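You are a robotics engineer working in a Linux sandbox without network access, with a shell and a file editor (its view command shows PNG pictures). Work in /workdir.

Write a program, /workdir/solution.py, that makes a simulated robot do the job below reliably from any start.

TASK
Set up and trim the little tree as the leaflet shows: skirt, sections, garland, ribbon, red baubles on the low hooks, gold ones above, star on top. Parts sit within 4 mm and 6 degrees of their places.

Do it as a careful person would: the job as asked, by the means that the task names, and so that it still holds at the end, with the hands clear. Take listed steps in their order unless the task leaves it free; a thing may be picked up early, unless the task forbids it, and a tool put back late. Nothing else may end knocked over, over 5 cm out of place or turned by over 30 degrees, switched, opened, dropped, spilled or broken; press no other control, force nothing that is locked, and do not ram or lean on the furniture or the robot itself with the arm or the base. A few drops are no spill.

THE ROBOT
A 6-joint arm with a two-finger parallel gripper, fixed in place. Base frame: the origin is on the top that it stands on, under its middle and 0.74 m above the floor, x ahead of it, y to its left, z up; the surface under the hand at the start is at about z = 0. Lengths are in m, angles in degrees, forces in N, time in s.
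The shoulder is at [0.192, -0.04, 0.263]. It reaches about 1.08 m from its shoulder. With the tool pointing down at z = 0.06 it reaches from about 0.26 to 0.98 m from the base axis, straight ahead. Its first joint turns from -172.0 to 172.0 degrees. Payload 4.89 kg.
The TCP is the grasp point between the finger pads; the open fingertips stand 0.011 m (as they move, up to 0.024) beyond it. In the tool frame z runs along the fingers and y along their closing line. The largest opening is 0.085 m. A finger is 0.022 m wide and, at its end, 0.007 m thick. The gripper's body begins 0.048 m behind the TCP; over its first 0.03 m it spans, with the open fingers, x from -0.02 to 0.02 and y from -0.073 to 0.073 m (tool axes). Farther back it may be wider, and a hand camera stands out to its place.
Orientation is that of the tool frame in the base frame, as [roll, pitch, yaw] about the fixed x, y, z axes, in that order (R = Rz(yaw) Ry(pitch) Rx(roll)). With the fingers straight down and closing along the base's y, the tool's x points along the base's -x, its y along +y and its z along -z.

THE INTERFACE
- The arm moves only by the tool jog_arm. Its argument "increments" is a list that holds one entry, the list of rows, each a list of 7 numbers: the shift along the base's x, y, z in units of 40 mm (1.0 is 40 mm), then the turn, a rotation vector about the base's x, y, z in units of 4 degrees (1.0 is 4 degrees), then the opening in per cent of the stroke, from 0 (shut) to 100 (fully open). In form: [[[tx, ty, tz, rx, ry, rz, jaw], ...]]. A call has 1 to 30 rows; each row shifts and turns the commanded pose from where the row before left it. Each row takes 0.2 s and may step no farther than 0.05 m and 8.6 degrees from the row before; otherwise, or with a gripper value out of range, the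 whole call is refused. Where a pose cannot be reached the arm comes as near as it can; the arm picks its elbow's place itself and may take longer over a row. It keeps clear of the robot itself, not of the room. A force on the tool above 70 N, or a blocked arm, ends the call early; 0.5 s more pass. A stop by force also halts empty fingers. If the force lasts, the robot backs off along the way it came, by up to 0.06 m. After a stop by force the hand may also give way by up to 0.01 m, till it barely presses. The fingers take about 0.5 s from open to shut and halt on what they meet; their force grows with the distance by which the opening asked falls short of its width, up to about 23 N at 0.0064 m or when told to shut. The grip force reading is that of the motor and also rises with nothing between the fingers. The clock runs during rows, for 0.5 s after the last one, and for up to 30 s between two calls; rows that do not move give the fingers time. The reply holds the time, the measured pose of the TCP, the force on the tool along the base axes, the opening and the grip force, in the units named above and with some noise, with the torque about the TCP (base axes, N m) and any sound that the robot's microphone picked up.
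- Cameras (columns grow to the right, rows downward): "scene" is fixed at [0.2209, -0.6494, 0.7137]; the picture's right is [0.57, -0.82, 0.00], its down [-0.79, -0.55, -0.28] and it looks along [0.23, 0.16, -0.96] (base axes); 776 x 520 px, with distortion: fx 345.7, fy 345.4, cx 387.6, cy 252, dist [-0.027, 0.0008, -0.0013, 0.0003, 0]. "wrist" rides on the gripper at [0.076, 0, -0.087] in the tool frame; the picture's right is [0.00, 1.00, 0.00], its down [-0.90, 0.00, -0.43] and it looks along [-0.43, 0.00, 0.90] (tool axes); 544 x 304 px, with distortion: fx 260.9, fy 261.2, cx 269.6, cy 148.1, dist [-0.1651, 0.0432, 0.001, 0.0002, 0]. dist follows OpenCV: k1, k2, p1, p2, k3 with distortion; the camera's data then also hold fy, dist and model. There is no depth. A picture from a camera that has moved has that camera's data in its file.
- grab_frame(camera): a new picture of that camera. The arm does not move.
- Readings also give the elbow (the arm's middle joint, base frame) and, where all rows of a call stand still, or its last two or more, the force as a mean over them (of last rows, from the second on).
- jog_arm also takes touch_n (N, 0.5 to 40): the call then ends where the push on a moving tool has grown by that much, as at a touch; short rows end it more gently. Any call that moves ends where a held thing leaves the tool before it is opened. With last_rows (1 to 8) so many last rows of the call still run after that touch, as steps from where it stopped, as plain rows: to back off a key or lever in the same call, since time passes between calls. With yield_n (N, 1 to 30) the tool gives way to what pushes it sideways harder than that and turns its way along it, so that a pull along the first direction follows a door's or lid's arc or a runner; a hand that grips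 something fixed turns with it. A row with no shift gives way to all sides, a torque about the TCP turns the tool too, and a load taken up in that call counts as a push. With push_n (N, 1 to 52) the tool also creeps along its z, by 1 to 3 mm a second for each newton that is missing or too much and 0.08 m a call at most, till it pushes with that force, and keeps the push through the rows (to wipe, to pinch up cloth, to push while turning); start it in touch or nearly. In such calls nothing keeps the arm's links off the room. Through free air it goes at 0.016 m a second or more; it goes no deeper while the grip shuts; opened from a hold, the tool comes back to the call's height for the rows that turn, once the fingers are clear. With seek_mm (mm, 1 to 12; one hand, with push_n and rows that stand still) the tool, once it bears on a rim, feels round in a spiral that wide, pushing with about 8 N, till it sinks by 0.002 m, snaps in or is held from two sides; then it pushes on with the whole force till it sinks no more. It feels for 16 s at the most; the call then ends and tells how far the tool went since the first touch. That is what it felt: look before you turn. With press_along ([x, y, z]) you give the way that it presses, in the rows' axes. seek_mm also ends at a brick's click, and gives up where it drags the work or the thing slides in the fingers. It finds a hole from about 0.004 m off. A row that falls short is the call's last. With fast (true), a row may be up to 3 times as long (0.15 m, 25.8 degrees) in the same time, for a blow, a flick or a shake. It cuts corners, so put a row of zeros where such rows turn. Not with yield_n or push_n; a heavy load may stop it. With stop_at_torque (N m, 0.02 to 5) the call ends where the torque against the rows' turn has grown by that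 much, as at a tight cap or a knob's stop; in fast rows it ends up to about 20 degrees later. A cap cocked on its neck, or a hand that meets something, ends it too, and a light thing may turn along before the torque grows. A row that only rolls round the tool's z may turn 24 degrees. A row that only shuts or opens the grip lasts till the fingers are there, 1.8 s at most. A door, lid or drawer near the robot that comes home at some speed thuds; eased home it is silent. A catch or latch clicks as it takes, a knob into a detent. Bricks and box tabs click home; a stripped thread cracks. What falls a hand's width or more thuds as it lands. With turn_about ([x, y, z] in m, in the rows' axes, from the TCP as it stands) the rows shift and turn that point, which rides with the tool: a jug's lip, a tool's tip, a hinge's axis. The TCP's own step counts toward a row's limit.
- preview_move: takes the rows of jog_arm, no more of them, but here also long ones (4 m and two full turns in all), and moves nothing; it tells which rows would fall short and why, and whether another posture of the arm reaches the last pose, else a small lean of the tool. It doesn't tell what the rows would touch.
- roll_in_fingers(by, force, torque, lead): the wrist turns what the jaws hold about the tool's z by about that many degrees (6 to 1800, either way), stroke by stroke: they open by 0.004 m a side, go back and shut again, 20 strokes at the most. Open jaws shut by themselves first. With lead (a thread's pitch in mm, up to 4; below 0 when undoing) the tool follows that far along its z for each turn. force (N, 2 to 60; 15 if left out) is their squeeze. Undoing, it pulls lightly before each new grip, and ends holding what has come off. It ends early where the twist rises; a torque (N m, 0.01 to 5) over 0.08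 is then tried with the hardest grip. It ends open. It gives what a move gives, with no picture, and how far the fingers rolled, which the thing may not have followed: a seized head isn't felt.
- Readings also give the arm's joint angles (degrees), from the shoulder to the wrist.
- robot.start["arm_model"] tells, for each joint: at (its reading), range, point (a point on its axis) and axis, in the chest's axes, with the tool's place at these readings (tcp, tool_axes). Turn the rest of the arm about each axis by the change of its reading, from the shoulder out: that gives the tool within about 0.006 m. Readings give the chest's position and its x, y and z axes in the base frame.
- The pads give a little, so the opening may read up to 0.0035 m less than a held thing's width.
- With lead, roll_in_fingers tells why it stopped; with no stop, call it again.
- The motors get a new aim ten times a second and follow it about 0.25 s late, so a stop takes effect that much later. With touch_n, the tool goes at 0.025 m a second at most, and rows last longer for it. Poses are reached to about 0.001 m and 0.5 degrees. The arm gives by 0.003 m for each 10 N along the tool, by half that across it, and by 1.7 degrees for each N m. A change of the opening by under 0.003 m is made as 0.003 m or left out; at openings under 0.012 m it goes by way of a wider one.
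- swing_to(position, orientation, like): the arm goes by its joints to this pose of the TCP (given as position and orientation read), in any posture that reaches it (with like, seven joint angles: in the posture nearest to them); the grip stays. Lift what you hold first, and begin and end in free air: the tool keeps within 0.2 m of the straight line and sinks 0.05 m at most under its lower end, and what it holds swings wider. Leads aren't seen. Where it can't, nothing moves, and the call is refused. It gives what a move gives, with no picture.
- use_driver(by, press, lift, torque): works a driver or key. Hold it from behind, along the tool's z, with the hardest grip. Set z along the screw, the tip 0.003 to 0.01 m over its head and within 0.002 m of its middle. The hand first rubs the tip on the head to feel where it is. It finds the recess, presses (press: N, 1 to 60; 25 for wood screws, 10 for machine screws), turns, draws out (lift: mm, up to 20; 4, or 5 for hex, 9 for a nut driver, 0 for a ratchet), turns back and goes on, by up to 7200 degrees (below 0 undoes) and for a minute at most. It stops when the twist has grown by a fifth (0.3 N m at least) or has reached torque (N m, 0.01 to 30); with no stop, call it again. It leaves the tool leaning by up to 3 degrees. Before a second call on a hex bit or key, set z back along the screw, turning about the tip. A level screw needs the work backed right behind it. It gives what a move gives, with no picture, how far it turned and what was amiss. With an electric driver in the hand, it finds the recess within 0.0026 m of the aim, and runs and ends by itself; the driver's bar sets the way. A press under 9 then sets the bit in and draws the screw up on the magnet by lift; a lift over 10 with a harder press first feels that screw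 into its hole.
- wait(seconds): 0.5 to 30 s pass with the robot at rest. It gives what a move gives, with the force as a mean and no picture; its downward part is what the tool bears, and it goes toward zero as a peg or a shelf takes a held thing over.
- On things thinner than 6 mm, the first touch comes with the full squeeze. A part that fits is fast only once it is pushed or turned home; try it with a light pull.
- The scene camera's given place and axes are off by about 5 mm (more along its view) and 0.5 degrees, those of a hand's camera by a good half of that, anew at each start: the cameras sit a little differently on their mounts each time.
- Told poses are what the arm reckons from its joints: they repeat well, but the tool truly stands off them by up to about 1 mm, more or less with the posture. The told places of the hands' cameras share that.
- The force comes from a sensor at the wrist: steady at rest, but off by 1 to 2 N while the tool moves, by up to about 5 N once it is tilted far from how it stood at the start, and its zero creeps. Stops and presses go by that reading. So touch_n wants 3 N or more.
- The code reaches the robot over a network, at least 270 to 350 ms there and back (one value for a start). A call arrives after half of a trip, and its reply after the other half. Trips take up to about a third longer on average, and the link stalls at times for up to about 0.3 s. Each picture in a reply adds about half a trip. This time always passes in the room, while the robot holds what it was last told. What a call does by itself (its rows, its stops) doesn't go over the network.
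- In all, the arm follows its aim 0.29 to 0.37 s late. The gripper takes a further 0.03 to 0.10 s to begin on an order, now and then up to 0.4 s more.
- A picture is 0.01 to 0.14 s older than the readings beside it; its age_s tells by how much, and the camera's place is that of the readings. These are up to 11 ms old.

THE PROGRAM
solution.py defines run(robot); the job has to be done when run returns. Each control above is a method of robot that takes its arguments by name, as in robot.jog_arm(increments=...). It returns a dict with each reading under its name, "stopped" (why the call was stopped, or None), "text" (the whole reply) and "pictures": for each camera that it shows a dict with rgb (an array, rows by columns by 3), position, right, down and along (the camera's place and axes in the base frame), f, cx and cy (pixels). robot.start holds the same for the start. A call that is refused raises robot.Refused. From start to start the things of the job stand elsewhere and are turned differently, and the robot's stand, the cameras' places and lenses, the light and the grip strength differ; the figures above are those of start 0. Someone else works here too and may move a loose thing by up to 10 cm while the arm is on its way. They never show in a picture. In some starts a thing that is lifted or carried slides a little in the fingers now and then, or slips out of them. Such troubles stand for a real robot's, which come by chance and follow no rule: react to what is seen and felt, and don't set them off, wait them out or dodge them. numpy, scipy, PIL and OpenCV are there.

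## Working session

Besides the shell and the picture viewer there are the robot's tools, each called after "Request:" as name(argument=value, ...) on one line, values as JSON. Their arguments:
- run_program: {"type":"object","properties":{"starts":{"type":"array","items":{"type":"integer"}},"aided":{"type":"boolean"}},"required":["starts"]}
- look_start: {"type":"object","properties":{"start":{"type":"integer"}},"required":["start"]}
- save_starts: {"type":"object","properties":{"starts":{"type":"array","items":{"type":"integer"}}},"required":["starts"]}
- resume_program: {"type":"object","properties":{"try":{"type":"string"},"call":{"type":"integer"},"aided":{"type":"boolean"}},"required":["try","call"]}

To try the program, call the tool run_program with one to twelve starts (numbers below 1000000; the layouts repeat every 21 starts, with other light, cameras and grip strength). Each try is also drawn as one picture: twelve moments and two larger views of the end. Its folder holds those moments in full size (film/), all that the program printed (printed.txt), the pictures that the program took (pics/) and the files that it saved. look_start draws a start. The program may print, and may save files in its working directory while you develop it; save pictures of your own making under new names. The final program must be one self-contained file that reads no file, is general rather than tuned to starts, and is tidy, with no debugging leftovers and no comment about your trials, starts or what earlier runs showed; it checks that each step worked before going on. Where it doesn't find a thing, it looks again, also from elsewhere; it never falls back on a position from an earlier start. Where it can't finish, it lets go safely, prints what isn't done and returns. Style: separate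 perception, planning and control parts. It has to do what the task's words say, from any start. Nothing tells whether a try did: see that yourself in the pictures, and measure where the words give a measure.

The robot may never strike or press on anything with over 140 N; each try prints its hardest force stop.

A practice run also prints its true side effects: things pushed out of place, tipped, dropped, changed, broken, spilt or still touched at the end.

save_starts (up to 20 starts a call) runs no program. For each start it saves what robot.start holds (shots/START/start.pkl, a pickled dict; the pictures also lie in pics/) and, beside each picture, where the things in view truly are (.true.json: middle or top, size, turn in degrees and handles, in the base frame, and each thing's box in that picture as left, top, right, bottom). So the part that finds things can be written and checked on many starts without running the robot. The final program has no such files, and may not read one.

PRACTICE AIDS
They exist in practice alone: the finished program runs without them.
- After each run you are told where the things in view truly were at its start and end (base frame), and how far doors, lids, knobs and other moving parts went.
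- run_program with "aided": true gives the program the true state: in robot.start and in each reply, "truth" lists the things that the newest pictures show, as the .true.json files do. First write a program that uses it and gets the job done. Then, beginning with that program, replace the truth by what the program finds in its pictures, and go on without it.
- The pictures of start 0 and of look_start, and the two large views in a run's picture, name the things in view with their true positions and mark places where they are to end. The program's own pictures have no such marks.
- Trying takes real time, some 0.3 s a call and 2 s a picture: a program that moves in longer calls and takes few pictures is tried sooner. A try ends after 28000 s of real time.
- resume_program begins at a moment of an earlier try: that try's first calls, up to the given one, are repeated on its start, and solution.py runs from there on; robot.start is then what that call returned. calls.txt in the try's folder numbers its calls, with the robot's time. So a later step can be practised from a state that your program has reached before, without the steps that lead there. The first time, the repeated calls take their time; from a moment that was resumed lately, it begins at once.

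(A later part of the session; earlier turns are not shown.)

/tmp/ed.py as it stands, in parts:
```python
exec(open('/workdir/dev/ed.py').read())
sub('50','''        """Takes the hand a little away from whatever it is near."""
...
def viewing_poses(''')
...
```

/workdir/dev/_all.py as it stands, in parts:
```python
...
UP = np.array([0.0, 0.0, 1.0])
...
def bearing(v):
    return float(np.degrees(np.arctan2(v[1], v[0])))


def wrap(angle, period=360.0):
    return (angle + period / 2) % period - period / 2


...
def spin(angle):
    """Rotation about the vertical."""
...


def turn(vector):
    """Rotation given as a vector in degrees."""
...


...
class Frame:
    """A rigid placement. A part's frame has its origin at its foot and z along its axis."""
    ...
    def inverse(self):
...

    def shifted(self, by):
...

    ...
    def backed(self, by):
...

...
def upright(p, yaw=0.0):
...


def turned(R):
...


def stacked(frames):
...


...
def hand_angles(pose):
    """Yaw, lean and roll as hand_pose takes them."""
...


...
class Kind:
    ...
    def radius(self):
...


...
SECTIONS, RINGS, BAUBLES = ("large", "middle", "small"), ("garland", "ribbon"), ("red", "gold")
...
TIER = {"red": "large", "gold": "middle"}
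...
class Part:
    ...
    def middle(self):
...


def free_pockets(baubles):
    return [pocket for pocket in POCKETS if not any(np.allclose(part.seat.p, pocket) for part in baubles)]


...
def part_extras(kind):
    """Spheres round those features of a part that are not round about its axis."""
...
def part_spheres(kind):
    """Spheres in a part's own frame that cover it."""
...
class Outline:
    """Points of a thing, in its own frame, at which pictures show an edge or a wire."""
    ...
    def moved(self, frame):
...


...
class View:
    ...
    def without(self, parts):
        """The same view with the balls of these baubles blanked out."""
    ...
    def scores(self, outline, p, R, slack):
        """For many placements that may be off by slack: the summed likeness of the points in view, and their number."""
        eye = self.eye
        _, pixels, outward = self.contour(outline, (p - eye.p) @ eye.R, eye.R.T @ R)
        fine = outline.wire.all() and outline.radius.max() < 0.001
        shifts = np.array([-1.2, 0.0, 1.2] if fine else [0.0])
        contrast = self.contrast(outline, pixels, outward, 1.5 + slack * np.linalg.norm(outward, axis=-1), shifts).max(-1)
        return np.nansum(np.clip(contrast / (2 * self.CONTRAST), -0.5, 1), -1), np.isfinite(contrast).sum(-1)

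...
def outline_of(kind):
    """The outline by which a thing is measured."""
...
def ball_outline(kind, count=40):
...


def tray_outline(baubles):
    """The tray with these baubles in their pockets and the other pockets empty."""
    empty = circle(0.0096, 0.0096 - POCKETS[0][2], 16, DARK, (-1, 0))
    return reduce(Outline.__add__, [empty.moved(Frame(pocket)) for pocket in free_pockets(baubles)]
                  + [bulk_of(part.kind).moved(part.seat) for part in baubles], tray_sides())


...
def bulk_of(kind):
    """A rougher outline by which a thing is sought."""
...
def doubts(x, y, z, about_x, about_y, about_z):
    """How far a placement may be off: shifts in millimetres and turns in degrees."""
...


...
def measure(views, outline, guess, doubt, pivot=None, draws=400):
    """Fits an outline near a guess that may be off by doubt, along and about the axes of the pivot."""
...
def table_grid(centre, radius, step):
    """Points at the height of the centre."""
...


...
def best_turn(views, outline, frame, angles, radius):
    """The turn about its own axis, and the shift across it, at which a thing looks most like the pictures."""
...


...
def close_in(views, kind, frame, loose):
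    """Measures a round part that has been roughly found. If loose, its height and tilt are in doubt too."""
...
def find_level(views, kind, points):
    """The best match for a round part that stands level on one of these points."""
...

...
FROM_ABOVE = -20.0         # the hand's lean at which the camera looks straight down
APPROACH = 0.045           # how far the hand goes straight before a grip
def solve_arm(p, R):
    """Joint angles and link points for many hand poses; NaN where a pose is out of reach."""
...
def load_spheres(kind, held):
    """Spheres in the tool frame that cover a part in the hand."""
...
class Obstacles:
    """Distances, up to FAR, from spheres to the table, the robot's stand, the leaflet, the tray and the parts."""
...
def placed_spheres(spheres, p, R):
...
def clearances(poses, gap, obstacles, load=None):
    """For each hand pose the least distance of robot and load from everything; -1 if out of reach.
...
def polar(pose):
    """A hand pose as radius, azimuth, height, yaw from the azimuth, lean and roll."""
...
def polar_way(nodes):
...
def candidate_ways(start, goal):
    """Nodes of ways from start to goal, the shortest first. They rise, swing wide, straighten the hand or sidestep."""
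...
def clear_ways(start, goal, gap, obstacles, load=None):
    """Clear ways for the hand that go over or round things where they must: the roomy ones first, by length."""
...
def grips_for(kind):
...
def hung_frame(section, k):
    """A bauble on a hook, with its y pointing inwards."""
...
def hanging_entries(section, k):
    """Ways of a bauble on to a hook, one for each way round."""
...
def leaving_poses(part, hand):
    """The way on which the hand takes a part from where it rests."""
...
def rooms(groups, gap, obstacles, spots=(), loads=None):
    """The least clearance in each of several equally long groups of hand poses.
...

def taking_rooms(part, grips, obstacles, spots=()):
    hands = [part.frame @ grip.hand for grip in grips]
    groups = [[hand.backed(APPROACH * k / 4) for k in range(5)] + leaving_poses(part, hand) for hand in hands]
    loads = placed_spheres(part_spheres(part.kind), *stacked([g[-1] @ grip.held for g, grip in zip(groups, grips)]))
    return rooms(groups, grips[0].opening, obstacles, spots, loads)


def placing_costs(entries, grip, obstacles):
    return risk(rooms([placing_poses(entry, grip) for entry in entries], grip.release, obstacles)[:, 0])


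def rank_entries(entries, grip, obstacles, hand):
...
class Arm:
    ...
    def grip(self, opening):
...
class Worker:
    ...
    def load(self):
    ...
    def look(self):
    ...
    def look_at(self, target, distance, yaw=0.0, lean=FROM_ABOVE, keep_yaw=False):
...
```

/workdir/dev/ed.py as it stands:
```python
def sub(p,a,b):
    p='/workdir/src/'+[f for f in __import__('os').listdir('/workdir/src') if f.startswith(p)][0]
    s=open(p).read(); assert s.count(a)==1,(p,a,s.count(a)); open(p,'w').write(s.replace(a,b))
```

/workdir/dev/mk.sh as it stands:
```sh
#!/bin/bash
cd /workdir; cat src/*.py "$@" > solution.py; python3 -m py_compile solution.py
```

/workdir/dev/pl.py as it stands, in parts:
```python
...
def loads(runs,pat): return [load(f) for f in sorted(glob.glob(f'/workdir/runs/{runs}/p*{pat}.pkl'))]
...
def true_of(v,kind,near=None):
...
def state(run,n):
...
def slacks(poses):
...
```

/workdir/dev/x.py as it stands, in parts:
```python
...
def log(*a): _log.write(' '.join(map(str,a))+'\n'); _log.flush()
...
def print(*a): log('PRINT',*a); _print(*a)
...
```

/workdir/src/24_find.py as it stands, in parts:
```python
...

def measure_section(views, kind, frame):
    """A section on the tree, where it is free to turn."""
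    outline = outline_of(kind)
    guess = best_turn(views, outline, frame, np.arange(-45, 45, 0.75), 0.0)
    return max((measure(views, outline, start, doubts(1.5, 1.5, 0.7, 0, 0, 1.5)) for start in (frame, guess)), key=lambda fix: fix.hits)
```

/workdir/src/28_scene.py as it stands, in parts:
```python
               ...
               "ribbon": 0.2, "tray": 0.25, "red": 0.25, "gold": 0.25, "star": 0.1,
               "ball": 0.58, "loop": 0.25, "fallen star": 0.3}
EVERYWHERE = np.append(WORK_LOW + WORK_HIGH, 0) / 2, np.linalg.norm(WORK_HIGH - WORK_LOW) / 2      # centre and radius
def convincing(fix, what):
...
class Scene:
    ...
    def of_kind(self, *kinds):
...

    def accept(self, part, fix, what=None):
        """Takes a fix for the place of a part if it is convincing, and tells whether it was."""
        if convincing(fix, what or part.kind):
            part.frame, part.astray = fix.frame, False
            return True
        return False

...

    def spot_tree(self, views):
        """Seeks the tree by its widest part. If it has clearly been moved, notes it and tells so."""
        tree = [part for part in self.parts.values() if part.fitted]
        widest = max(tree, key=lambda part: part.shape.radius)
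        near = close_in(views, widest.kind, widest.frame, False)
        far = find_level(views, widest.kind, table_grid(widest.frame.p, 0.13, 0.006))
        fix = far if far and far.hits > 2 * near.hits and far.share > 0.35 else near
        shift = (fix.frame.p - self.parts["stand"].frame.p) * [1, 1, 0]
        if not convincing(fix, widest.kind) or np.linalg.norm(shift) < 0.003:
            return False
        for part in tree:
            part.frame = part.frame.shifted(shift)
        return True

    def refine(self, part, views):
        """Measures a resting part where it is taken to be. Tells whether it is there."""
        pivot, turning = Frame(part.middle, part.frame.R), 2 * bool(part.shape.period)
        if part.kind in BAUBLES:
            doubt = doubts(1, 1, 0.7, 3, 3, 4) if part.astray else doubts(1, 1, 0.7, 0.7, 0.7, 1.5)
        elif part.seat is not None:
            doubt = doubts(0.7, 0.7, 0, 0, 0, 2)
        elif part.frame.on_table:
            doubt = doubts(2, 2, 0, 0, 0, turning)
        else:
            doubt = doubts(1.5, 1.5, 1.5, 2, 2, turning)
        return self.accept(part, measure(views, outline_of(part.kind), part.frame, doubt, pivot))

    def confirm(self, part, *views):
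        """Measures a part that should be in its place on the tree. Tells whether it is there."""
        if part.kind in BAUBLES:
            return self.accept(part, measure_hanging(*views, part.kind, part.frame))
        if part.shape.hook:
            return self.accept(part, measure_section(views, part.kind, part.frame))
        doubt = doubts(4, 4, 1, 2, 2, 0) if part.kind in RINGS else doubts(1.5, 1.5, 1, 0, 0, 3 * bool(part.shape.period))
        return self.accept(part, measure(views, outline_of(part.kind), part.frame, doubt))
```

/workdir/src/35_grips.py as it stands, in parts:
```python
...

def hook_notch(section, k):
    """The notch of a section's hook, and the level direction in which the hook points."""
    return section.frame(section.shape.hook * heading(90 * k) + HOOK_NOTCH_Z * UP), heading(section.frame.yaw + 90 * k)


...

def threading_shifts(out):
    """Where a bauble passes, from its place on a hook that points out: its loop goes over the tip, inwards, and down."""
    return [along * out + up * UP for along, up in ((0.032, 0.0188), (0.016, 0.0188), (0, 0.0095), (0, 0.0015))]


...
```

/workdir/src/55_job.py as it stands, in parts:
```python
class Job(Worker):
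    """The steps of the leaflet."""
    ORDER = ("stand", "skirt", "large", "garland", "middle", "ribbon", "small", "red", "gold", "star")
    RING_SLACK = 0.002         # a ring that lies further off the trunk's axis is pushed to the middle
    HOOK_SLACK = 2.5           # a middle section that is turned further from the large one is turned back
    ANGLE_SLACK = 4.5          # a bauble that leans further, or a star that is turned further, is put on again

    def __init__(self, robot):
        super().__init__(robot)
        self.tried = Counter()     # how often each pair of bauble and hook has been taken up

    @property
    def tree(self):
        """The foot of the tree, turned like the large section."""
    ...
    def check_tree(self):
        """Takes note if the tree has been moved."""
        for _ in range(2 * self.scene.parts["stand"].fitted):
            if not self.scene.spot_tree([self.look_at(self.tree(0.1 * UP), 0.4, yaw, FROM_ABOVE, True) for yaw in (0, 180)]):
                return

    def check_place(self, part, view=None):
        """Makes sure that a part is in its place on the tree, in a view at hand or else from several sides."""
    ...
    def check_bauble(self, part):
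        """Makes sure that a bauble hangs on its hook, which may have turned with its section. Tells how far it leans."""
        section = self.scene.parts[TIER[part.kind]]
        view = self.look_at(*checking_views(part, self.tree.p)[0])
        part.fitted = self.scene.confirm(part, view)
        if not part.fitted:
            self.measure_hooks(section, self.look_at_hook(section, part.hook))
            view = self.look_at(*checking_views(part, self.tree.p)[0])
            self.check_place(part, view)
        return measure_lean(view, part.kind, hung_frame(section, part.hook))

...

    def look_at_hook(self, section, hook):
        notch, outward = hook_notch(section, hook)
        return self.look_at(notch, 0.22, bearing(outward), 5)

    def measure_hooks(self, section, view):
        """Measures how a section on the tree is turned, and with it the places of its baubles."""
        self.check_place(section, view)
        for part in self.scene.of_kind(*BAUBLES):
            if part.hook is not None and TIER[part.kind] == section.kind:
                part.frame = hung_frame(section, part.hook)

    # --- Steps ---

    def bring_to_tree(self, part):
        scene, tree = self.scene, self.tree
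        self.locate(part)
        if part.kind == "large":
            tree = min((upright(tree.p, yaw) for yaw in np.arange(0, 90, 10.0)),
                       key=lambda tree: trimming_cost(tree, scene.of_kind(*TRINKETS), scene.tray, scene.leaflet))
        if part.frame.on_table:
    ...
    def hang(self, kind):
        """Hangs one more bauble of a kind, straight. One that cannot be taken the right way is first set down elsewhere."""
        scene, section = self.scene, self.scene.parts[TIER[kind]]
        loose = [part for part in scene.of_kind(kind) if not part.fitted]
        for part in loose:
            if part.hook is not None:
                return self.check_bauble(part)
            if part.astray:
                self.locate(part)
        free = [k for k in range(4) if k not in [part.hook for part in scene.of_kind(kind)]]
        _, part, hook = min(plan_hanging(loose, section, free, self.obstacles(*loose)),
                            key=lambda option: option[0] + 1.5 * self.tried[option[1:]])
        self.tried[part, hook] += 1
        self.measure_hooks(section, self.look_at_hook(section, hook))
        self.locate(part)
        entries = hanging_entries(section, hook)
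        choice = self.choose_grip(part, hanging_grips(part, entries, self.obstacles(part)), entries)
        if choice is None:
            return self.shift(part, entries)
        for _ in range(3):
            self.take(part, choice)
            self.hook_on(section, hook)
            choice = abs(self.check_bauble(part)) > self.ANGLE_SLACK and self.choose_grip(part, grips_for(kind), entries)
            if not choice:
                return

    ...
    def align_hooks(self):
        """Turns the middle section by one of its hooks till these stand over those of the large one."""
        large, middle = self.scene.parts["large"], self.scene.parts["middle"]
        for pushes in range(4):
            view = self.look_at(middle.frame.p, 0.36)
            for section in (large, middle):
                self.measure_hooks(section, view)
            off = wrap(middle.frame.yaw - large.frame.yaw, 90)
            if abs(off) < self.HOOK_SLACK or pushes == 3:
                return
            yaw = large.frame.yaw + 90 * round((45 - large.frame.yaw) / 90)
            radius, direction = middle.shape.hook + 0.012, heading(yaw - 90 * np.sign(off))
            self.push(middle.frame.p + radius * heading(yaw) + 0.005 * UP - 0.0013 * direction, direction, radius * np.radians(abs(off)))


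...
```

View /workdir/view/a.png

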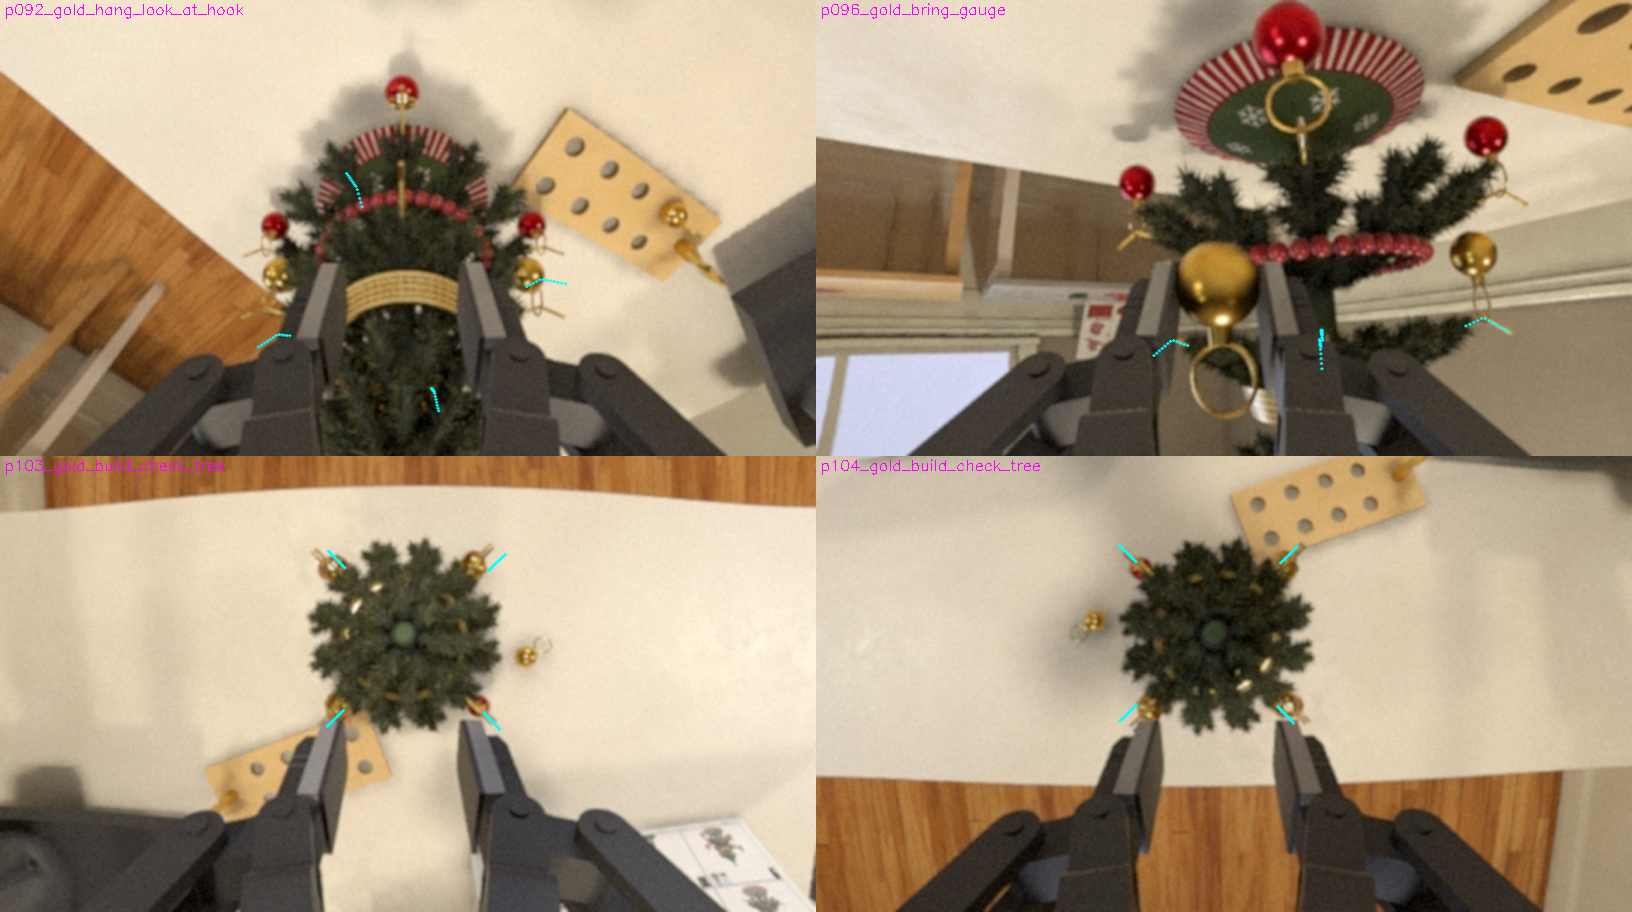

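```bash
cd /workdir && cat > dev/t_sec.py <<'EOF'
exec(open('/workdir/dev/pl.py').read())
def hooks_of(v,sec):
    kind='red' if sec.kind=='large' else 'gold'
    return [k for k in range(4) for p in v.parts.values() if p.kind==kind and p.fitted and np.linalg.norm(p.frame.p-hung_frame(sec,k).p)<0.04]
def trimmed(kind,hooks,n=16):
    s=Part(kind,kind,Frame(np.zeros(3)))
    return reduce(Outline.__add__,[ball_outline('red' if kind=='large' else 'gold',n).moved(hung_frame(s,k)) for k in hooks],outline_of(kind))
def two(v,o,frame):
    guess=best_turn([v],o,frame,np.arange(-45,45,0.75),0.0)
    return [measure([v],o,s,doubts(1.5,1.5,0.7,0,0,1.5)) for s in (frame,guess)]
if __name__=='__main__':
  V=loads('03[89]*','hang_look_at_hook')+loads('038*','_hang')+loads('033*','_hang')
  print(len(V)); R=[]
  for v in V:
    if not any(k in v.name for k in ('red','gold')): continue
    for kind in (('large',) if 'red' in v.name else ('middle','large')):
        t=true_of(v,kind)[0]
        if t is None: continue
        sec=v.parts[kind]; H=hooks_of(v,sec)
        f0=upright([*t.p[:2],sec.frame.p[2]],sec.frame.yaw+wrap(t.yaw-sec.frame.yaw,90))
        row=[]
        for o in (outline_of(kind),trimmed(kind,H)):
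            for d in (0,7):
                n,f=two(v,o,f0@turned(spin(d)))
                row.append([n.hits,f.hits,n.share,f.share,wrap(n.frame.yaw-t.yaw,90),wrap(f.frame.yaw-t.yaw,90)])
        R.append((v.run,v.name,kind,'red' in v.name,len(H),np.array(row)))
  pickle.dump(R,open('/tmp/R.pkl','wb'))
EOF
ls runs/038_start51 | head -80 | tail -30 | tr '\n' ' '; time python3 dev/t_sec.py
```

```text
p047_red_hang_hook_on.pkl p048_red_fit_hang.pkl p049_red_locate_sight.pkl p050_red_take_close_on.pkl p051_red_take_gauge.pkl p052_red_bring_gauge.pkl p053_red_hang_hook_on.pkl p054_red_fit_hang.pkl p055_red_locate_sight.pkl p056_red_take_close_on.pkl p057_red_take_gauge.pkl p058_red_bring_gauge.pkl p059_red_hang_hook_on.pkl p060_red_fit_hang.pkl p061_red_locate_sight.pkl p062_red_take_close_on.pkl p063_red_take_gauge.pkl p064_red_bring_gauge.pkl p065_red_hang_hook_on.pkl p066_gold_fit_hang.pkl p067_gold_locate_sight.pkl p068_gold_take_close_on.pkl p069_gold_take_gauge.pkl p070_gold_bring_gauge.pkl p071_gold_hang_hook_on.pkl p072_gold_fit_hang.pkl p073_gold_locate_sight.pkl p074_gold_take_close_on.pkl p075_gold_take_gauge.pkl p076_gold_bring_gauge.pkl 231
real	1m51.049s
user	1m48.550s
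sys	0m1.528s
```

```bash
cd /workdir && cat > /tmp/r1.py <<'EOF'
import pickle,numpy as np
np.set_printoptions(precision=2,suppress=True,linewidth=200)
R=pickle.load(open('/tmp/R.pkl','rb'))
for grp,sel in (('large/red',lambda r:r[2]=='large' and r[3]),('middle',lambda r:r[2]=='middle'),('large/gold',lambda r:r[2]=='large' and not r[3])):
  S=[r for r in R if sel(r)]; print(grp,len(S))
  for i,n in enumerate(('hooks d0','hooks d7','trim d0','trim d7')):
    A=np.array([r[5][i] for r in S]); pick=A[:,1]>A[:,0]; e=np.where(pick,A[:,5],A[:,4]); sh=np.where(pick,A[:,3],A[:,2])
    ratio=A[:,1]/np.maximum(A[:,0],0.1)
    print('  ',n,'bad',(np.abs(e)>2).sum(),'rms %.2f'%np.sqrt(np.mean(e[np.abs(e)<2]**2)),'share pct',np.percentile(sh,[0,5,50]),'ratio',np.percentile(ratio,[0,5,50,100]), [(S[k][0],S[k][1][:4],S[k][4],round(e[k],1),round(sh[k],2)) for k in np.flatnonzero(np.abs(e)>2)[:3]])
EOF
python3 /tmp/r1.py | sed 's/np.float64//g'
```

```text
large/red 128
   hooks d0 bad 0 rms 0.37 share pct [0.35 0.47 0.67] ratio [0.87 1.   1.   1.06] []
   hooks d7 bad 0 rms 0.37 share pct [0.35 0.47 0.67] ratio [  0.99   2.04  20.46 332.18] []
   trim d0 bad 0 rms 0.33 share pct [0.27 0.4  0.57] ratio [0.85 1.   1.   1.04] []
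   trim d7 bad 0 rms 0.34 share pct [0.27 0.4  0.57] ratio [  0.87   0.98   4.32 332.18] []
middle 103
   hooks d0 bad 0 rms 0.39 share pct [0.18 0.25 0.4 ] ratio [0.33 0.97 1.   1.07] []
   hooks d7 bad 19 rms 0.38 share pct [0.04 0.06 0.37] ratio [  0.97   1.     4.23 197.34] [('039_start63', 'p074', 0, (6.9), (0.04)), ('039_start63', 'p092', 3, (8.3), (0.05)), ('039_start64', 'p073', 1, (-32.0), (0.32))]
   trim d0 bad 0 rms 0.42 share pct [0.18 0.27 0.38] ratio [0.33 0.97 1.   1.1 ] []
   trim d7 bad 11 rms 0.40 share pct [0.04 0.09 0.37] ratio [  0.96   0.99   2.57 197.34] [('039_start63', 'p074', 0, (6.9), (0.04)), ('039_start67', 'p082', 0, (5.2), (0.09)), ('039_start70', 'p115', 0, (5.5), (0.11))]
large/gold 103
   hooks d0 bad 0 rms 0.30 share pct [0.33 0.36 0.53] ratio [1.   1.   1.   1.03] []
   hooks d7 bad 2 rms 0.30 share pct [0.08 0.36 0.53] ratio [ 1.    2.39  5.08 14.72] [('033_start48', 'p071', 4, (8.1), (0.08)), ('033_start48', 'p102', 4, (9.1), (0.1))]
   trim d0 bad 0 rms 0.30 share pct [0.41 0.45 0.56] ratio [0.96 0.99 1.   1.02] []
   trim d7 bad 0 rms 0.31 share pct [0.41 0.46 0.56] ratio [ 0.92  0.99  4.43 12.21] []
```

```bash
cd /workdir && cat > /tmp/e6.py <<'EOF'
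exec(open('/workdir/dev/ed.py').read())
sub('20','''        fine = outline.wire.all() and outline.radius.max() < 0.001
        shifts = np.array([-1.2, 0.0, 1.2] if fine else [0.0])
''','''        shifts = np.array([-1.2, 0.0, 1.2] if np.any(outline.wire & (outline.radius < 0.002)) else [0.0])
''')
EOF
python3 /tmp/e6.py; dev/mk.sh; cat > /tmp/t2.py <<'EOF'
__name__='x'
exec(open('/workdir/dev/t_sec.py').read())
V=loads('03[89]*','gold_hang_look_at_hook')+loads('038*','gold*_hang')+loads('033*','gold*_hang')
R=[]; rng=np.random.default_rng(0)
for v in V:
    kind='middle'; t=true_of(v,kind)[0]
    if t is None: continue
    sec=v.parts[kind]; H=hooks_of(v,sec); o=trimmed(kind,H)
    f0=upright([*t.p[:2],sec.frame.p[2]],sec.frame.yaw+wrap(t.yaw-sec.frame.yaw,90)).shifted(rng.normal(size=3)*[0.001,0.001,0])
    row=[]
    for mode in (0,1):
      for d in (0.7,rng.choice([-5,7,-15,25])):
        fr=f0@turned(spin(d))
        if mode==0: n,f=two(v,o,fr)
        else:
            n=measure([v],o,fr,doubts(1.5,1.5,0.7,0,0,1.5)); f=measure([v],o,fr,doubts(1.5,1.5,0.7,0,0,20),draws=3000)
        row.append([n.hits,f.hits,n.share,f.share,wrap(n.frame.yaw-t.yaw,90),wrap(f.frame.yaw-t.yaw,90)])
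    R.append((v.run,v.name,kind,False,len(H),np.array(row)))
pickle.dump(R,open('/tmp/R.pkl','wb'))
EOF
time python3 /tmp/t2.py; sed -i "s/for grp,sel in .*/for grp,sel in (('middle',lambda r:r[2]=='middle'),):/; s/('hooks d0','hooks d7','trim d0','trim d7')/('grid d0','grid d','draw d0','draw d')/" /tmp/r1.py; python3 /tmp/r1.py | sed 's/np.float64//g'
```

```text
middle 103
   grid d0 bad 0 rms 0.47 share pct [0.15 0.26 0.38] ratio [0.69 0.95 1.   1.18] []
   grid d bad 2 rms 0.50 share pct [0.16 0.26 0.38] ratio [ 0.69  0.93  2.79 34.01] [('039_start67', 'p082', 0, (33.3), (0.19)), ('033_start49', 'p068', 0, (4.6), (0.16))]
   draw d0 bad 0 rms 0.48 share pct [0.16 0.26 0.38] ratio [0.86 0.97 1.   1.14] []
   draw d bad 0 rms 0.50 share pct [0.16 0.25 0.38] ratio [ 0.86  1.    3.57 29.04] []
real	1m23.321s
user	1m21.059s
sys	0m2.259s
```

```bash
cd /workdir && cat > /tmp/t3.py <<'EOF'
exec(open('/workdir/dev/pl.py').read())
for pat in ('red_hang_look_at_hook','red_hang_check_bauble','gold_hang_check_bauble'):
    R=[]
    for v in loads('039*',pat)[::2]:
        sk=v.parts['skirt']; t=true_of(v,'skirt')[0]
        if t is None: continue
        n=close_in([v],'skirt',sk.frame,False); off=sk.frame.shifted([0.03,-0.04,0])
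        w=close_in([v],'skirt',off,False); f=find_level([v],'skirt',table_grid(off.p,0.13,0.006))
        R.append([n.share,1000*np.linalg.norm((n.frame.p-t.p)[:2]),w.share,f.share if f else 0,1000*np.linalg.norm((f.frame.p-t.p)[:2]) if f else 999,f.hits/max(w.hits,0.1) if f else 0])
    print(pat,len(R)); print(np.round(np.percentile(R,[0,10,50,90,100],axis=0),2))
EOF
python3 /tmp/t3.py
```

```text
red_hang_look_at_hook 23
[[0.2  0.66 0.07 0.19 0.67 1.92]
 [0.25 0.88 0.09 0.25 0.81 2.37]
 [0.3  1.33 0.11 0.3  1.39 2.7 ]
 [0.38 1.84 0.14 0.39 1.96 3.7 ]
 [0.41 2.33 0.17 0.43 2.38 4.92]]
red_hang_check_bauble 23
[[0.33 0.36 0.05 0.35 0.38 2.15]
 [0.34 0.65 0.06 0.37 0.65 3.04]
 [0.4  1.4  0.09 0.4  1.46 4.92]
 [0.44 2.16 0.16 0.44 2.13 6.92]
 [0.5  2.96 0.17 0.5  3.1  8.04]]
gold_hang_check_bauble 21
[[0.3  0.2  0.05 0.29 0.53 2.34]
 [0.31 0.49 0.09 0.3  0.67 2.66]
 [0.34 1.35 0.1  0.34 1.36 3.06]
 [0.37 1.98 0.12 0.37 2.01 4.01]
 [0.41 3.33 0.18 0.42 3.06 6.15]]
```

```bash
cd /workdir && cat > /tmp/e7.py <<'EOF'
exec(open('/workdir/dev/ed.py').read())
s=open('/workdir/src/35_grips.py').read()
a=s.index('def hook_notch'); b=s.index('def threading_shifts')
blk=s[a:b]; open('/workdir/src/35_grips.py','w').write(s[:a]+s[b:])
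sub('10','def free_pockets(',blk+'def free_pockets(')
sub('22','''def tray_outline(baubles):''','''def trimmed_outline(section, baubles):
    """A section's hooks, with the balls of these baubles under them."""
    balls = [bulk_of(part.kind).moved(section.frame.inverse() @ hung_frame(section, part.hook)) for part in baubles]
    return reduce(Outline.__add__, balls, outline_of(section.kind))


def tray_outline(baubles):''')
s=open('/workdir/src/24_find.py').read()
s=s[:s.index('def measure_section')]+'''def measure_section(views, outline, frame):
    """A section on the tree, where it is free to turn. A large turn counts only if it fits clearly better."""
    near = measure(views, outline, frame, doubts(1.5, 1.5, 0.7, 0, 0, 1.5))
    far = measure(views, outline, frame, doubts(1.5, 1.5, 0.7, 0, 0, 20), draws=3000)
    return far if far.hits > 1.3 * near.hits + 1 else near
'''
open('/workdir/src/24_find.py','w').write(s)
sub('28','measure_section(views, part.kind, part.frame)','measure_section(views, trimmed_outline(part, self.hung_on(part)), part.frame)')
sub('28','''    def accept(self''','''    def hung_on(self, section):
        return [part for part in self.of_kind(*BAUBLES) if part.hook is not None and TIER[part.kind] == section.kind]

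    def accept(self''')
s=open('/workdir/src/28_scene.py').read()
a=s.index('    def spot_tree'); b=s.index('    def refine')
s=s[:a]+'''    def spot_tree(self, views):
        """Seeks the tree by its foot. If it has clearly been moved, notes it and tells so."""
        foot, what = (self.parts["skirt"], "tree") if self.parts["skirt"].fitted else (self.parts["stand"], "stand")
        near = close_in(views, foot.kind, foot.frame, False)
        far = find_level(views, foot.kind, table_grid(foot.frame.p, 0.13, 0.006))
        fix = far if far and far.hits > 1.5 * near.hits else near
        shift = (fix.frame.p - foot.frame.p) * [1, 1, 0]
        if not convincing(fix, what) or np.linalg.norm(shift) < 0.004:
            return False
        for part in self.parts.values():
            if part.fitted:
                part.frame = part.frame.shifted(shift)
        return True

'''+s[b:]
open('/workdir/src/28_scene.py','w').write(s)
sub('28','"fallen star": 0.3}','"fallen star": 0.3, "tree": 0.26}')
sub('55','self.look_at(self.tree(0.1 * UP), 0.4, yaw, FROM_ABOVE, True)','self.look_at(self.tree.p, 0.36, yaw, 25, True)')
s=open('/workdir/src/55_job.py').read()
a=s.index('    def look_at_hook'); b=s.index('    # --- Steps')
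s=s[:a]+'''    def measure_hooks(self, hook, *sections):
        """Measures how sections on the tree are turned, looking at a hook of the first one. A turn is checked by a new look."""
        for _ in range(3):
            notch, outward = hook_notch(sections[0], hook)
            view, before = self.look_at(notch, 0.22, bearing(outward), 5), [section.frame.yaw for section in sections]
            for section in sections:
                self.check_place(section, view)
                for part in self.scene.hung_on(section):
                    part.frame = hung_frame(section, part.hook)
            if all(abs(wrap(section.frame.yaw - yaw)) < self.HOOK_SLACK for section, yaw in zip(sections, before)):
                return

'''+s[b:]
open('/workdir/src/55_job.py','w').write(s)
sub('55','self.measure_hooks(section, self.look_at_hook(section, part.hook))','self.measure_hooks(part.hook, section)')
sub('55','self.measure_hooks(section, self.look_at_hook(section, hook))','self.measure_hooks(hook, section)')
sub('55','''            view = self.look_at(middle.frame.p, 0.36)
            for section in (large, middle):
                self.measure_hooks(section, view)
''','''            hook = round((45 - middle.frame.yaw) / 90) % 4
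            self.measure_hooks(hook, middle, large)
''')
sub('55','''            yaw = large.frame.yaw + 90 * round((45 - large.frame.yaw) / 90)
''','''            yaw = middle.frame.yaw + 90 * hook - off
''')
sub('55','''        free = [k for k in range(4) if k not in [part.hook for part in scene.of_kind(kind)]]
''','''        free = [k for k in range(4) if k not in [part.hook for part in scene.hung_on(section)]]
''')
sub('55','''a middle section that is turned further from the large one is turned back''','''a section that is turned by less counts as not turned''')
EOF
python3 /tmp/e7.py; dev/mk.sh; grep -n "" runs/039_start77/log.txt | sed -e 's/  */ /g' | awk '/p055_/{f=1} f&&n<22{print;n++}' | cut -c1-190; grep -n "" runs/039_start72/log.txt | sed -e 's/  */ /g' | awk '/== gold/{f=1} f' | grep -B8 -A3 PRINT | cut -c1-170 | head -70
```

```text
170: # p055_red_hang_check_bauble t 576.1 hand [ 0.131 -0.533 0.186] [175. 20. 0.]
171: hung 0.82 [ 0.7 1.2 -0.1] lat -0.5 err 2 -0 -1 y-0 tilt 1/0
172: fix red OK 0.82/65 [ 0.1699 -0.5367 0.0219] yaw -79.5 tilt 0.9 err 2 -0 -1 y-0 tilt 1/0 
173: lean -0.4 err 0 -0 -1 y-1 tilt 0/0
174:== red t 576.1 cpu 72
175: # p056_red_hang_look_at_hook t 584.8 hand [ 0.491 -0.482 0.157] [-171. -45. 0.]
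176: fix large OK 0.54/36 [ 0.289 -0.5159 0.0698] yaw 9.6 tilt 0.0 err 2 0 -1 y-0 tilt 0/0 
177: # p057_red_locate_sight t 588.9 hand [ 0.284 -0.295 0.152] [-165. -20. 0.]
178: fix tray OK 0.65/167 [ 0.2419 -0.3064 0. ] yaw 88.2 tilt 0.0 
179: grip red bauble 1 [137. -57. -0.] world [-135. -57. -0.]
180: # p058_red_take_close_on t 598.7 hand [ 0.299 -0.363 0.058] [-134. -57. -1.]
181: fix red OK 0.74/65 [ 0.2621 -0.3987 0.0056] yaw 88.1 tilt 0.5 err 1 1 -0 y0 tilt 1/0 
182: jog {'touch_n': 5} t 601.6 [0.2839, -0.377, 0.0448] left [ 0.4 0.5 -0.6] F [-0.9, 0.2, 0.0] gap 0.0335 None
183: jog {'touch_n': 5} t 605.4 [0.2716, -0.3896, 0.0335] left [ 0.7 1.2 -0. ] F [-0.6, 0.0, 0.3] gap 0.0335 None
184: shut to 0.0279
185: # p059_red_take_gauge t 611.0 hand [ 0.286 -0.375 0.056] [-136. -58. 1.]
186: !! MOVED p059_red_take_gauge large tree section [ 0. 0. 0. -5.] 0
187: !! MOVED p059_red_take_gauge small tree section [ 1. 0. 0. -5.] 0
188: !! MOVED p059_red_take_gauge middle tree section [ 0. 0. 0. -4.] 0
189: fix red OK 0.69/47 [ 0.2776 -0.3861 0.0264] yaw 88.9 tilt 6.1 err 1 0 -3 y-0 tilt 6/7 change [-0.8 -1.6 -1.3] [-4. 3.8 1.2]
190: # p060_red_bring_gauge t 623.0 hand [ 0.447 -0.48 0.07 ] [-116. -57. -11.]
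191: fix red OK 0.87/46 [ 0.4388 -0.4906 0.0402] yaw 99.7 tilt 0.3 err 1 0 -3 y1 tilt 0/1 change [-0.6 -0.2 -0.7] [-0.4 0. 0.2]
255: grip gold bauble 1 [-51. -57. 0.] world [ 45. -57. 0.]
256: # p082_gold_take_close_on t 819.4 hand [ 0.126 -0.401 0.058] [ 46. -57. -0.]
257: fix gold OK 0.67/65 [ 0.163 -0.3648 0.0055] yaw 95.9 tilt 0.9 err -1 -0 -1 y-0 tilt 1/0 
258: jog {'touch_n': 5} t 822.2 [0.1403, -0.3875, 0.0446] left [ 0.2 0.4 -0.7] F [-4.5, 0.6, 1.4] gap 0.034 None
259: jog {'touch_n': 5} t 826.0 [0.1528, -0.3752, 0.0334] left [-0.2 -0. -0.1] F [-4.2, 1.2, 1.3] gap 0.034 None
260: shut to 0.028
261: # p083_gold_take_gauge t 830.0 hand [ 0.137 -0.39 0.056] [ 44. -58. 0.]
262: fix gold OK 0.59/48 [ 0.1476 -0.3781 0.0269] yaw 96.3 tilt 3.3 err -1 -0 -1 y-1 tilt 3/3 change [ 1.2 0.1 -0.8] [ 2.1 -2.2 0.6]
263:PRINT Trouble: there is no way to carry the gold bauble 1.
264: jog {'touch_n': 10} t 838.8 [0.1198, -0.4074, 0.0915] left [-0.5 -0.2 -0.1] F [-4.0, 1.1, 0.7] gap 0.028 None
265: jog {'touch_n': 5} t 848.2 [0.1515, -0.3753, 0.0329] left [ -0.1 0. -32.9] F [-4.0, 1.1, 1.9] gap 0.028 stopped in row 23: the force on the tool changed by as much a
266: # p084_gold_build_check_tree t 863.8 hand [ 0.245 -0.491 0.392] [ -0. -20. -0.]
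--
302: # p097_gold_take_gauge t 983.0 hand [ 0.134 -0.392 0.048] [ 44. -66. 1.]
303: fix gold OK 0.60/51 [ 0.1476 -0.3803 0.0236] yaw -83.5 tilt 4.8 err 0 0 -2 y1 tilt 5/6 change [-1.1 2.2 1. ] [ 2.7 -3. 1.4]
304: # p098_gold_bring_gauge t 991.4 hand [ 0.191 -0.593 0.139] [ 68. -68. 12.]
305: fix gold OK 0.54/51 [ 0.1939 -0.5734 0.1148] yaw -49.7 tilt 0.6 err -0 1 -2 y0 tilt 1/1 change [-0.2 0.1 -0.5] [-0.2 -0.6 -0.3]
306: # p099_gold_bring_gauge t 994.1 hand [ 0.194 -0.595 0.139] [ 80. -68. 1.]
307: fix gold OK 0.47/51 [ 0.1981 -0.5749 0.1144] yaw -51.6 tilt 5.0 err -0 1 -3 y-4 tilt 5/4 change [-0.2 0.8 -0.3] [ 0.9 0.1 -3.5]
308: # p100_gold_bring_gauge t 997.0 hand [ 0.194 -0.595 0.139] [ 80. -69. 1.]
309: fix gold OK 0.49/53 [ 0.1982 -0.575 0.1142] yaw -52.7 tilt 5.3 err -0 1 -3 y-5 tilt 5/4 change [ 0.1 0.1 -0.2] [-0. -0.5 -0.9]
310:PRINT Trouble: there is no room to set the gold bauble 1 in.
311: jog {'touch_n': 10} t 1000.6 [0.1896, -0.6225, 0.1692] left [-0.4 0.4 0.9] F [-3.8, 1.5, 1.3] gap 0.028 None
312: jog {'touch_n': 5} t 1012.5 [0.1514, -0.3805, 0.0315] left [ 0.1 0. -31.5] F [-3.5, 1.0, 2.7] gap 0.028 stopped in row 23: the force on the tool changed by as much a
313:PRINT Trouble: there is no place to look from.
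314: jog {'touch_n': 10} t 1033.6 [0.1162, -0.4223, 0.0963] left [ 0. 0.1 -0.5] F [-4.2, 1.3, 1.0] gap 0.0372 None
315:PRINT Trouble: there is no place to look from.
316: jog {'touch_n': 10} t 1050.1 [0.1162, -0.4218, 0.1352] left [ 0. -0.5 1.1] F [-4.0, 0.9, 1.5] gap 0.0372 None
317:PRINT Trouble: there is no place to look from.
318: jog {'touch_n': 10} t 1065.7 [0.1158, -0.4223, 0.1756] left [ 0.4 0.5 -0.4] F [-4.2, 1.0, 1.3] gap 0.0372 None
319: # p101_gold_build_check_tree t 1073.0 hand [ 0.246 -0.491 0.392] [ -0. -20. 0.]
320: # p102_gold_build_check_tree t 1080.4 hand [ 0.336 -0.49 0.392] [-180. -20. -0.]
--
391: fix star OK 0.29/191 [ 0.2891 -0.491 0.3265] yaw -51.0 tilt 1.7 err -0 0 -2 y0 tilt 2/1 change [-0.9 -1.6 -2.6] [-1.9 -0.5 -0.9]
392: jog {'touch_n': 12} t 1276.9 [0.2743, -0.5044, 0.3144] left [ 0.1 0. -10.4] F [-5.0, 1.3, 2.6] gap 0.018 stopped in row 23: the force on the tool changed by as much 
393: jog {'touch_n': 5} t 1280.7 [0.2742, -0.5046, 0.3071] left [0.1 0.2 0.3] F [-4.6, 1.6, 0.9] gap 0.0208 None
394: # p124_star_stack_check_place t 1291.4 hand [ 0.29 -0.49 0.425] [-51. 10. 0.]
395: fix star OK 0.28/49 [ 0.2912 -0.4909 0.294 ] yaw -47.7 tilt 0.0 err -1 1 -0 y3 tilt 0/0 
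396:== final t 1291.4 cpu 202
397: jog {'touch_n': 10} t 1294.8 [0.29, -0.4897, 0.4652] left [0. 0.1 0.2] F [-1.8, 0.0, 0.5] gap 0.028 None
398: # p125_final_run_stand_back t 1307.7 hand [ 0.29 -0.236 0.434] [-90. -60. 0.]
399:PRINT The tree is set up and trimmed.
400:FINAL bauble tilts [2, 1, 1, 1, 1, 1, 1, 1]
401:END t 1307.7 cpu 202
```

```bash
cd /workdir && cat > /tmp/t4.py <<'EOF'
__name__='x'
exec(open('/workdir/dev/t_sec.py').read())
V=loads('03[89]*','red_bring_gauge')+loads('03[89]*','gold_bring_gauge')
R=[]; rng=np.random.default_rng(0)
for v in V:
    kind='large' if 'red' in v.name else 'middle'; t=true_of(v,kind)[0]
    if t is None: continue
    sec=v.parts[kind]; H=hooks_of(v,sec); o=trimmed(kind,H)
    f0=upright(sec.frame.p,sec.frame.yaw+wrap(t.yaw-sec.frame.yaw,90))
    w=v.without([Part('','red',v.hand@v.held)])
    row=[]
    for d in (0,rng.choice([-5,5,-10,10])):
        f=measure_section([w],o,f0@turned(spin(d))); row+=[f.share,f.hits,wrap(f.frame.yaw-t.yaw,90)]
    R.append([kind=='large',hand_angles(v.hand)[1]>0,*row,d])
R=np.array(R); np.set_printoptions(precision=2,suppress=True,linewidth=200)
for L in (1,0):
  for P in (1,0):
    A=R[(R[:,0]==L)&(R[:,1]==P)]
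    print('large' if L else 'middle','pos' if P else 'neg',len(A),'share',np.percentile(A[:,2],[0,10,50]),'d0 err>2:',A[np.abs(A[:,4])>2][:,2:5].tolist(),'turned missed',(np.abs(A[:,7])>2).sum(),'wrong',A[(np.abs(A[:,7])>2)&(np.abs(A[:,7]-A[:,8])>2)][:,5:].round(2).tolist())
EOF
time python3 /tmp/t4.py | sed -E 's/([0-9]\.[0-9]{2})[0-9]+/\1/g'
```

```text
large pos 61 share [0.   0.1  0.33] d0 err>2: [[0.32, 3.88, 13.01], [0.25, 6.76, 2.18], [0.22, 4.42, 20.78], [0.16, 3.95, -8.37], [0.46, 8.76, 7.24], [0.47, 7.67, 35.51], [0.64, 15.46, -2.14], [0.51, 12.47, -5.09], [0.20, 5.87, 14.50]] turned missed 36 wrong [[0.36, 4.32, 12.15, 10.0], [0.44, 12.43, -4.34, -10.0], [0.27, 7.32, 2.43, -5.0], [0.71, 19.92, 5.72, 10.0], [0.16, 3.82, 5.49, -10.0], [0.22, 4.43, 20.81, 10.0], [0.45, 17.26, -7.65, -10.0], [0.46, 13.21, -4.28, 10.0], [0.48, 7.66, 35.48, -5.0], [0.65, 15.7, -2.17, -5.0], [0.26, 5.28, 7.42, -10.0], [0.23, 4.97, -12.64, -10.0], [0.16, 3.73, 5.57, -10.0], [0.56, 27.02, 2.12, 5.0], [0.26, 6.26, -4.69, 10.0], [0.21, 5.8, 14.56, 10.0], [0.44, 5.24, 13.49, 10.0], [0.32, 6.78, 12.08, -10.0], [0.15, 3.55, -7.4, -10.0], [0.23, 7.25, 6.54, 10.0]]
large neg 21 share [0.   0.   0.46] d0 err>2: [[0.35, 15.80, -4.00]] turned missed 9 wrong [[0.36, 15.8, -3.96, 10.0]]
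middle pos 54 share [0.   0.13 0.35] d0 err>2: [[0.32, 7.84, -6.53], [0.38, 9.35, -2.72], [0.41, 16.18, -2.06], [0.33, 4.70, -7.02]] turned missed 36 wrong [[0.23, 5.39, -4.49, 5.0], [0.44, 5.25, -16.47, -10.0], [0.56, 6.72, -15.83, 5.0], [0.24, 6.34, 12.45, 10.0], [0.19, 10.71, -6.03, -10.0], [0.3, 7.29, 8.19, 5.0], [0.2, 5.02, 28.08, -5.0], [0.25, 5.92, 4.96, 10.0], [0.5, 17.02, -5.16, -10.0], [0.29, 3.45, 14.5, 10.0], [0.39, 14.84, -6.89, -10.0], [0.61, 7.34, 15.22, 10.0], [0.18, 5.25, 9.26, -5.0], [0.48, 17.19, 2.44, 10.0], [0.4, 13.97, -5.08, -10.0], [0.41, 16.15, -2.08, 10.0], [0.65, 21.99, -4.42, 10.0], [0.18, 3.16, -7.96, -10.0], [0.11, 2.9, 25.77, 10.0], [0.21, 4.95, -5.6, 5.0], [0.54, 20.46, -4.66, 5.0], [0.34, 4.71, -7.01, 5.0], [0.11, 4.19, -2.28, 5.0]]
middle neg 17 share [0.17 0.24 0.33] d0 err>2: [] turned missed 1 wrong []
real	1m12.224s
user	1m9.531s
sys	0m2.855s
```

```bash
cd /workdir && cat > /tmp/e8.py <<'EOF'
exec(open('/workdir/dev/ed.py').read())
sub('35','''def taking_rooms(part, grips, obstacles, spots=()):
    hands = [part.frame @ grip.hand for grip in grips]
    groups = [[hand.backed(APPROACH * k / 4) for k in range(5)] + leaving_poses(part, hand) for hand in hands]
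    loads = placed_spheres(part_spheres(part.kind), *stacked([g[-1] @ grip.held for g, grip in zip(groups, grips)]))
    return rooms(groups, grips[0].opening, obstacles, spots, loads)
''','''def taking_rooms(part, grips, obstacles, spots=()):
    """The rooms of the hand and of the lifted part for each grip. A standing bauble's loop needs room all along its way."""
    hands = [part.frame @ grip.hand for grip in grips]
    groups = [[hand.backed(APPROACH * k / 4) for k in range(5)] + leaving_poses(part, hand) for hand in hands]
    p, R = stacked([group[-1] @ grip.held for group, grip in zip(groups, grips)])
    loads = [placed_spheres(part_spheres(part.kind), p, R)]
    if part.kind in BAUBLES and part.hook is None:
        lifted = leaving_poses(part, part.frame)[0].p
        loads += [placed_spheres(np.array(part_extras(part.kind)), lifted + share * (p - lifted), R) for share in (0, 0.25, 0.5, 0.75)]
    return rooms(groups, grips[0].opening, obstacles, spots, np.concatenate(loads, 1))
''')
sub('35',"A standing bauble's loop","A bauble's loop")
EOF
python3 /tmp/e8.py; dev/mk.sh; cat > /tmp/t5.py <<'EOF'
exec(open('/workdir/dev/pl.py').read())
P,tray,hand,held,d=state('039_start77',58)
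part=P['red 1']; ob=Obstacles([p for p in P.values() if p is not part and p.frame is not None],tray,None)
G=grips_for('red'); r=taking_rooms(part,G,ob)[:,0]
for k in np.argsort(-r)[:6]: print(np.round(hand_angles(part.frame@G[k].hand)),round(1000*r[k],1))
print([ (np.round(hand_angles(part.frame@g.hand)),round(1000*x,1)) for g,x in zip(G,r) if np.allclose(np.round(hand_angles(g.hand)[:2]),[135,-57])])
P,tray,hand,held,d=state('039_start72',97)
print(hand.p,hand_angles(hand),slacks([hand]*4))
import re
L=open('/workdir/runs/039_start72/log.txt').read(); print(re.findall('leaflet.*',L))
ob=Obstacles([p for p in P.values() if p.frame is not None],tray,None)
for z in (0.0963,0.1352,0.1756):
    h=Frame(np.array([0.1162,-0.4223,z]),hand.R); print(z,clearances([h],0.037,ob),slacks([h]*4))
    goal=viewing_poses(np.array([0.292,-0.491,0.1]),0.4,0,-20,ob)[0]
    t=time.time(); W=list(islice(clear_ways(h,goal,0.037,ob),5)); print(len(W),time.time()-t, polar(h),polar(goal))
EOF
python3 /tmp/t5.py; grep -n "" runs/039_start72/calls.txt | awk -F'[ :]+' '$0~/ 10[2-7][0-9]\./' | cut -c1-150 | head -30
```

```text
[-137.  -57.    0.] -2.9
[133.  26.  -0.] -4.4
[-137.  -49.    0.] -5.7
[43. 49. -0.] -5.7
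[148.  33.  -0.] -5.9
[133.  33.  -0.] -6.2
[(array([-137.,  -57.,    0.]), np.float64(-2.9))]
[ 0.1344 -0.3925  0.0484] (44.00000000000001, -65.69999999999997, 0.5000000000000101) ({}, [[-113, 43, 106, 85, 69, 10], [-113, 43, 106, 85, 69, 10], [-113, 43, 106, 85, 69, 10]])
['leaflet (array([ 0.0864, -0.8569,  0.    ]), -3.0000000000000004)']
0.0963 [0.04] ({}, [[-113, 40, 100, 76, 70, 10], [-113, 40, 100, 76, 70, 10], [-113, 40, 100, 76, 70, 10]])
5 1.3339970111846924 [  0.426  -82.4196   0.0963 126.4196 -65.7      0.5   ] [  0.5253 -69.192    0.3923  69.192  -20.      -0.    ]
0.1352 [0.0396] ({}, [[-113, 36, 99, 72, 70, 10], [-113, 36, 99, 72, 70, 10], [-113, 36, 99, 72, 70, 10]])
5 1.327972412109375 [  0.426  -82.4196   0.1352 126.4196 -65.7      0.5   ] [  0.5253 -69.192    0.3923  69.192  -20.      -0.    ]
0.1756 [0.0114] ({'mast': [7, 7, 7, 7]}, [[-113, 33, 98, 67, 70, 10], [-113, 33, 98, 67, 70, 10], [-113, 33, 98, 67, 70, 10]])
5 1.3144452571868896 [  0.426  -82.4196   0.1756 126.4196 -65.7      0.5   ] [  0.5253 -69.192    0.3923  69.192  -20.      -0.    ]
462:462 1031.0 s preview_move
463:463 1033.6 s jog_arm
464:464 1047.4 s preview_move
465:465 1050.1 s jog_arm
466:466 1063.0 s preview_move
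467:467 1065.7 s jog_arm
468:468 1066.5 s preview_move
469:469 1073.0 s jog_arm
470:470 1073.3 s grab_frame
471:471 1073.9 s preview_move
```

```bash
cd /workdir && cat > /tmp/t6.py <<'EOF'
exec(open('/workdir/dev/pl.py').read())
LF=upright([0.0864,-0.8569,0],-3.0)
def count(a,b,gap,ob,load=None):
    t=time.time(); n=0
    for nodes in candidate_ways(a,b):
        way=polar_way(nodes)[:-1]+[b]
        ang,_=solve_arm(*stacked([a]+way))
        if np.all(np.abs(np.diff(ang,axis=0))<25) and clearances(way[::3],gap,ob,load).min()>-0.003: n+=1
    return n,round(time.time()-t,1)
P,tray,hand,held,d=state('039_start72',97)
ob=Obstacles([p for p in P.values() if p.frame is not None],tray,LF)
goal=viewing_poses(np.array([0.292,-0.491,0.1]),0.4,0,-20,ob)[0]
for z in (0.0963,0.1352,0.1756):
    h=Frame(np.array([0.1162,-0.4223,z]),hand.R); print(z,clearances([h],0.037,ob),count(h,goal,0.037,ob))
P,tray,hand,held,d=state('039_start72',83)
ob=Obstacles([p for n,p in P.items() if p.frame is not None and n!='gold 1'],tray,LF)
print(hand.p,hand_angles(hand),clearances([hand],0.028,ob,load_spheres('gold',held)))
for k in range(4):
  for e in hanging_entries(P['middle'],k):
    g=e[0]@held.inverse(); c=clearances([g],0.028,ob,load_spheres('gold',held))[0]
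    if c>-0.003: print(k,g.p,np.round(hand_angles(g)),c,count(hand,g,0.028,ob,load_spheres('gold',held)))
EOF
python3 /tmp/t6.py;  grep -n "" runs/039_start72/log.txt | sed -e 's/  */ /g' | sed -n '249,254p' | cut -c1-150
```

```text
0.0963 [-0.011] (0, 1.6)
0.1352 [-0.011] (0, 1.6)
0.1756 [-0.0074] (0, 1.5)
[ 0.1374 -0.3897  0.0555] (44.19999999999999, -58.00000000000001, 0.4000000000000252) [0.0177]
1 [ 0.1909 -0.5887  0.1427] [ 79. -57.   0.] 0.00999999999999946 (5, 1.2)
2 [ 0.3867 -0.5912  0.1427] [169. -57.   0.] 0.009113878805611436 (1, 1.4)
3 [ 0.3892 -0.3955  0.1427] [-101.  -57.    0.] 0.009113878805611436 (2, 2.1)
249: lean 1.2 err -2 1 -1 y1 tilt 0/1
250:== gold t 786.8 cpu 96
251: # p080_gold_hang_look_at_hook t 795.1 hand [ 0.153 -0.61 0.232] [ 41. -45. 0.]
252: fix middle OK 0.70/36 [ 0.2901 -0.4921 0.1441] yaw 130.6 tilt 0.0 err -2 -0 -0 y-0 tilt 0/0 
253: # p081_gold_locate_sight t 799.3 hand [ 0.164 -0.313 0.152] [ 75. -20. -0.]
254: fix tray OK 0.65/151 [ 0.1756 -0.2705 -0. ] yaw 96.2 tilt 0.0 
```

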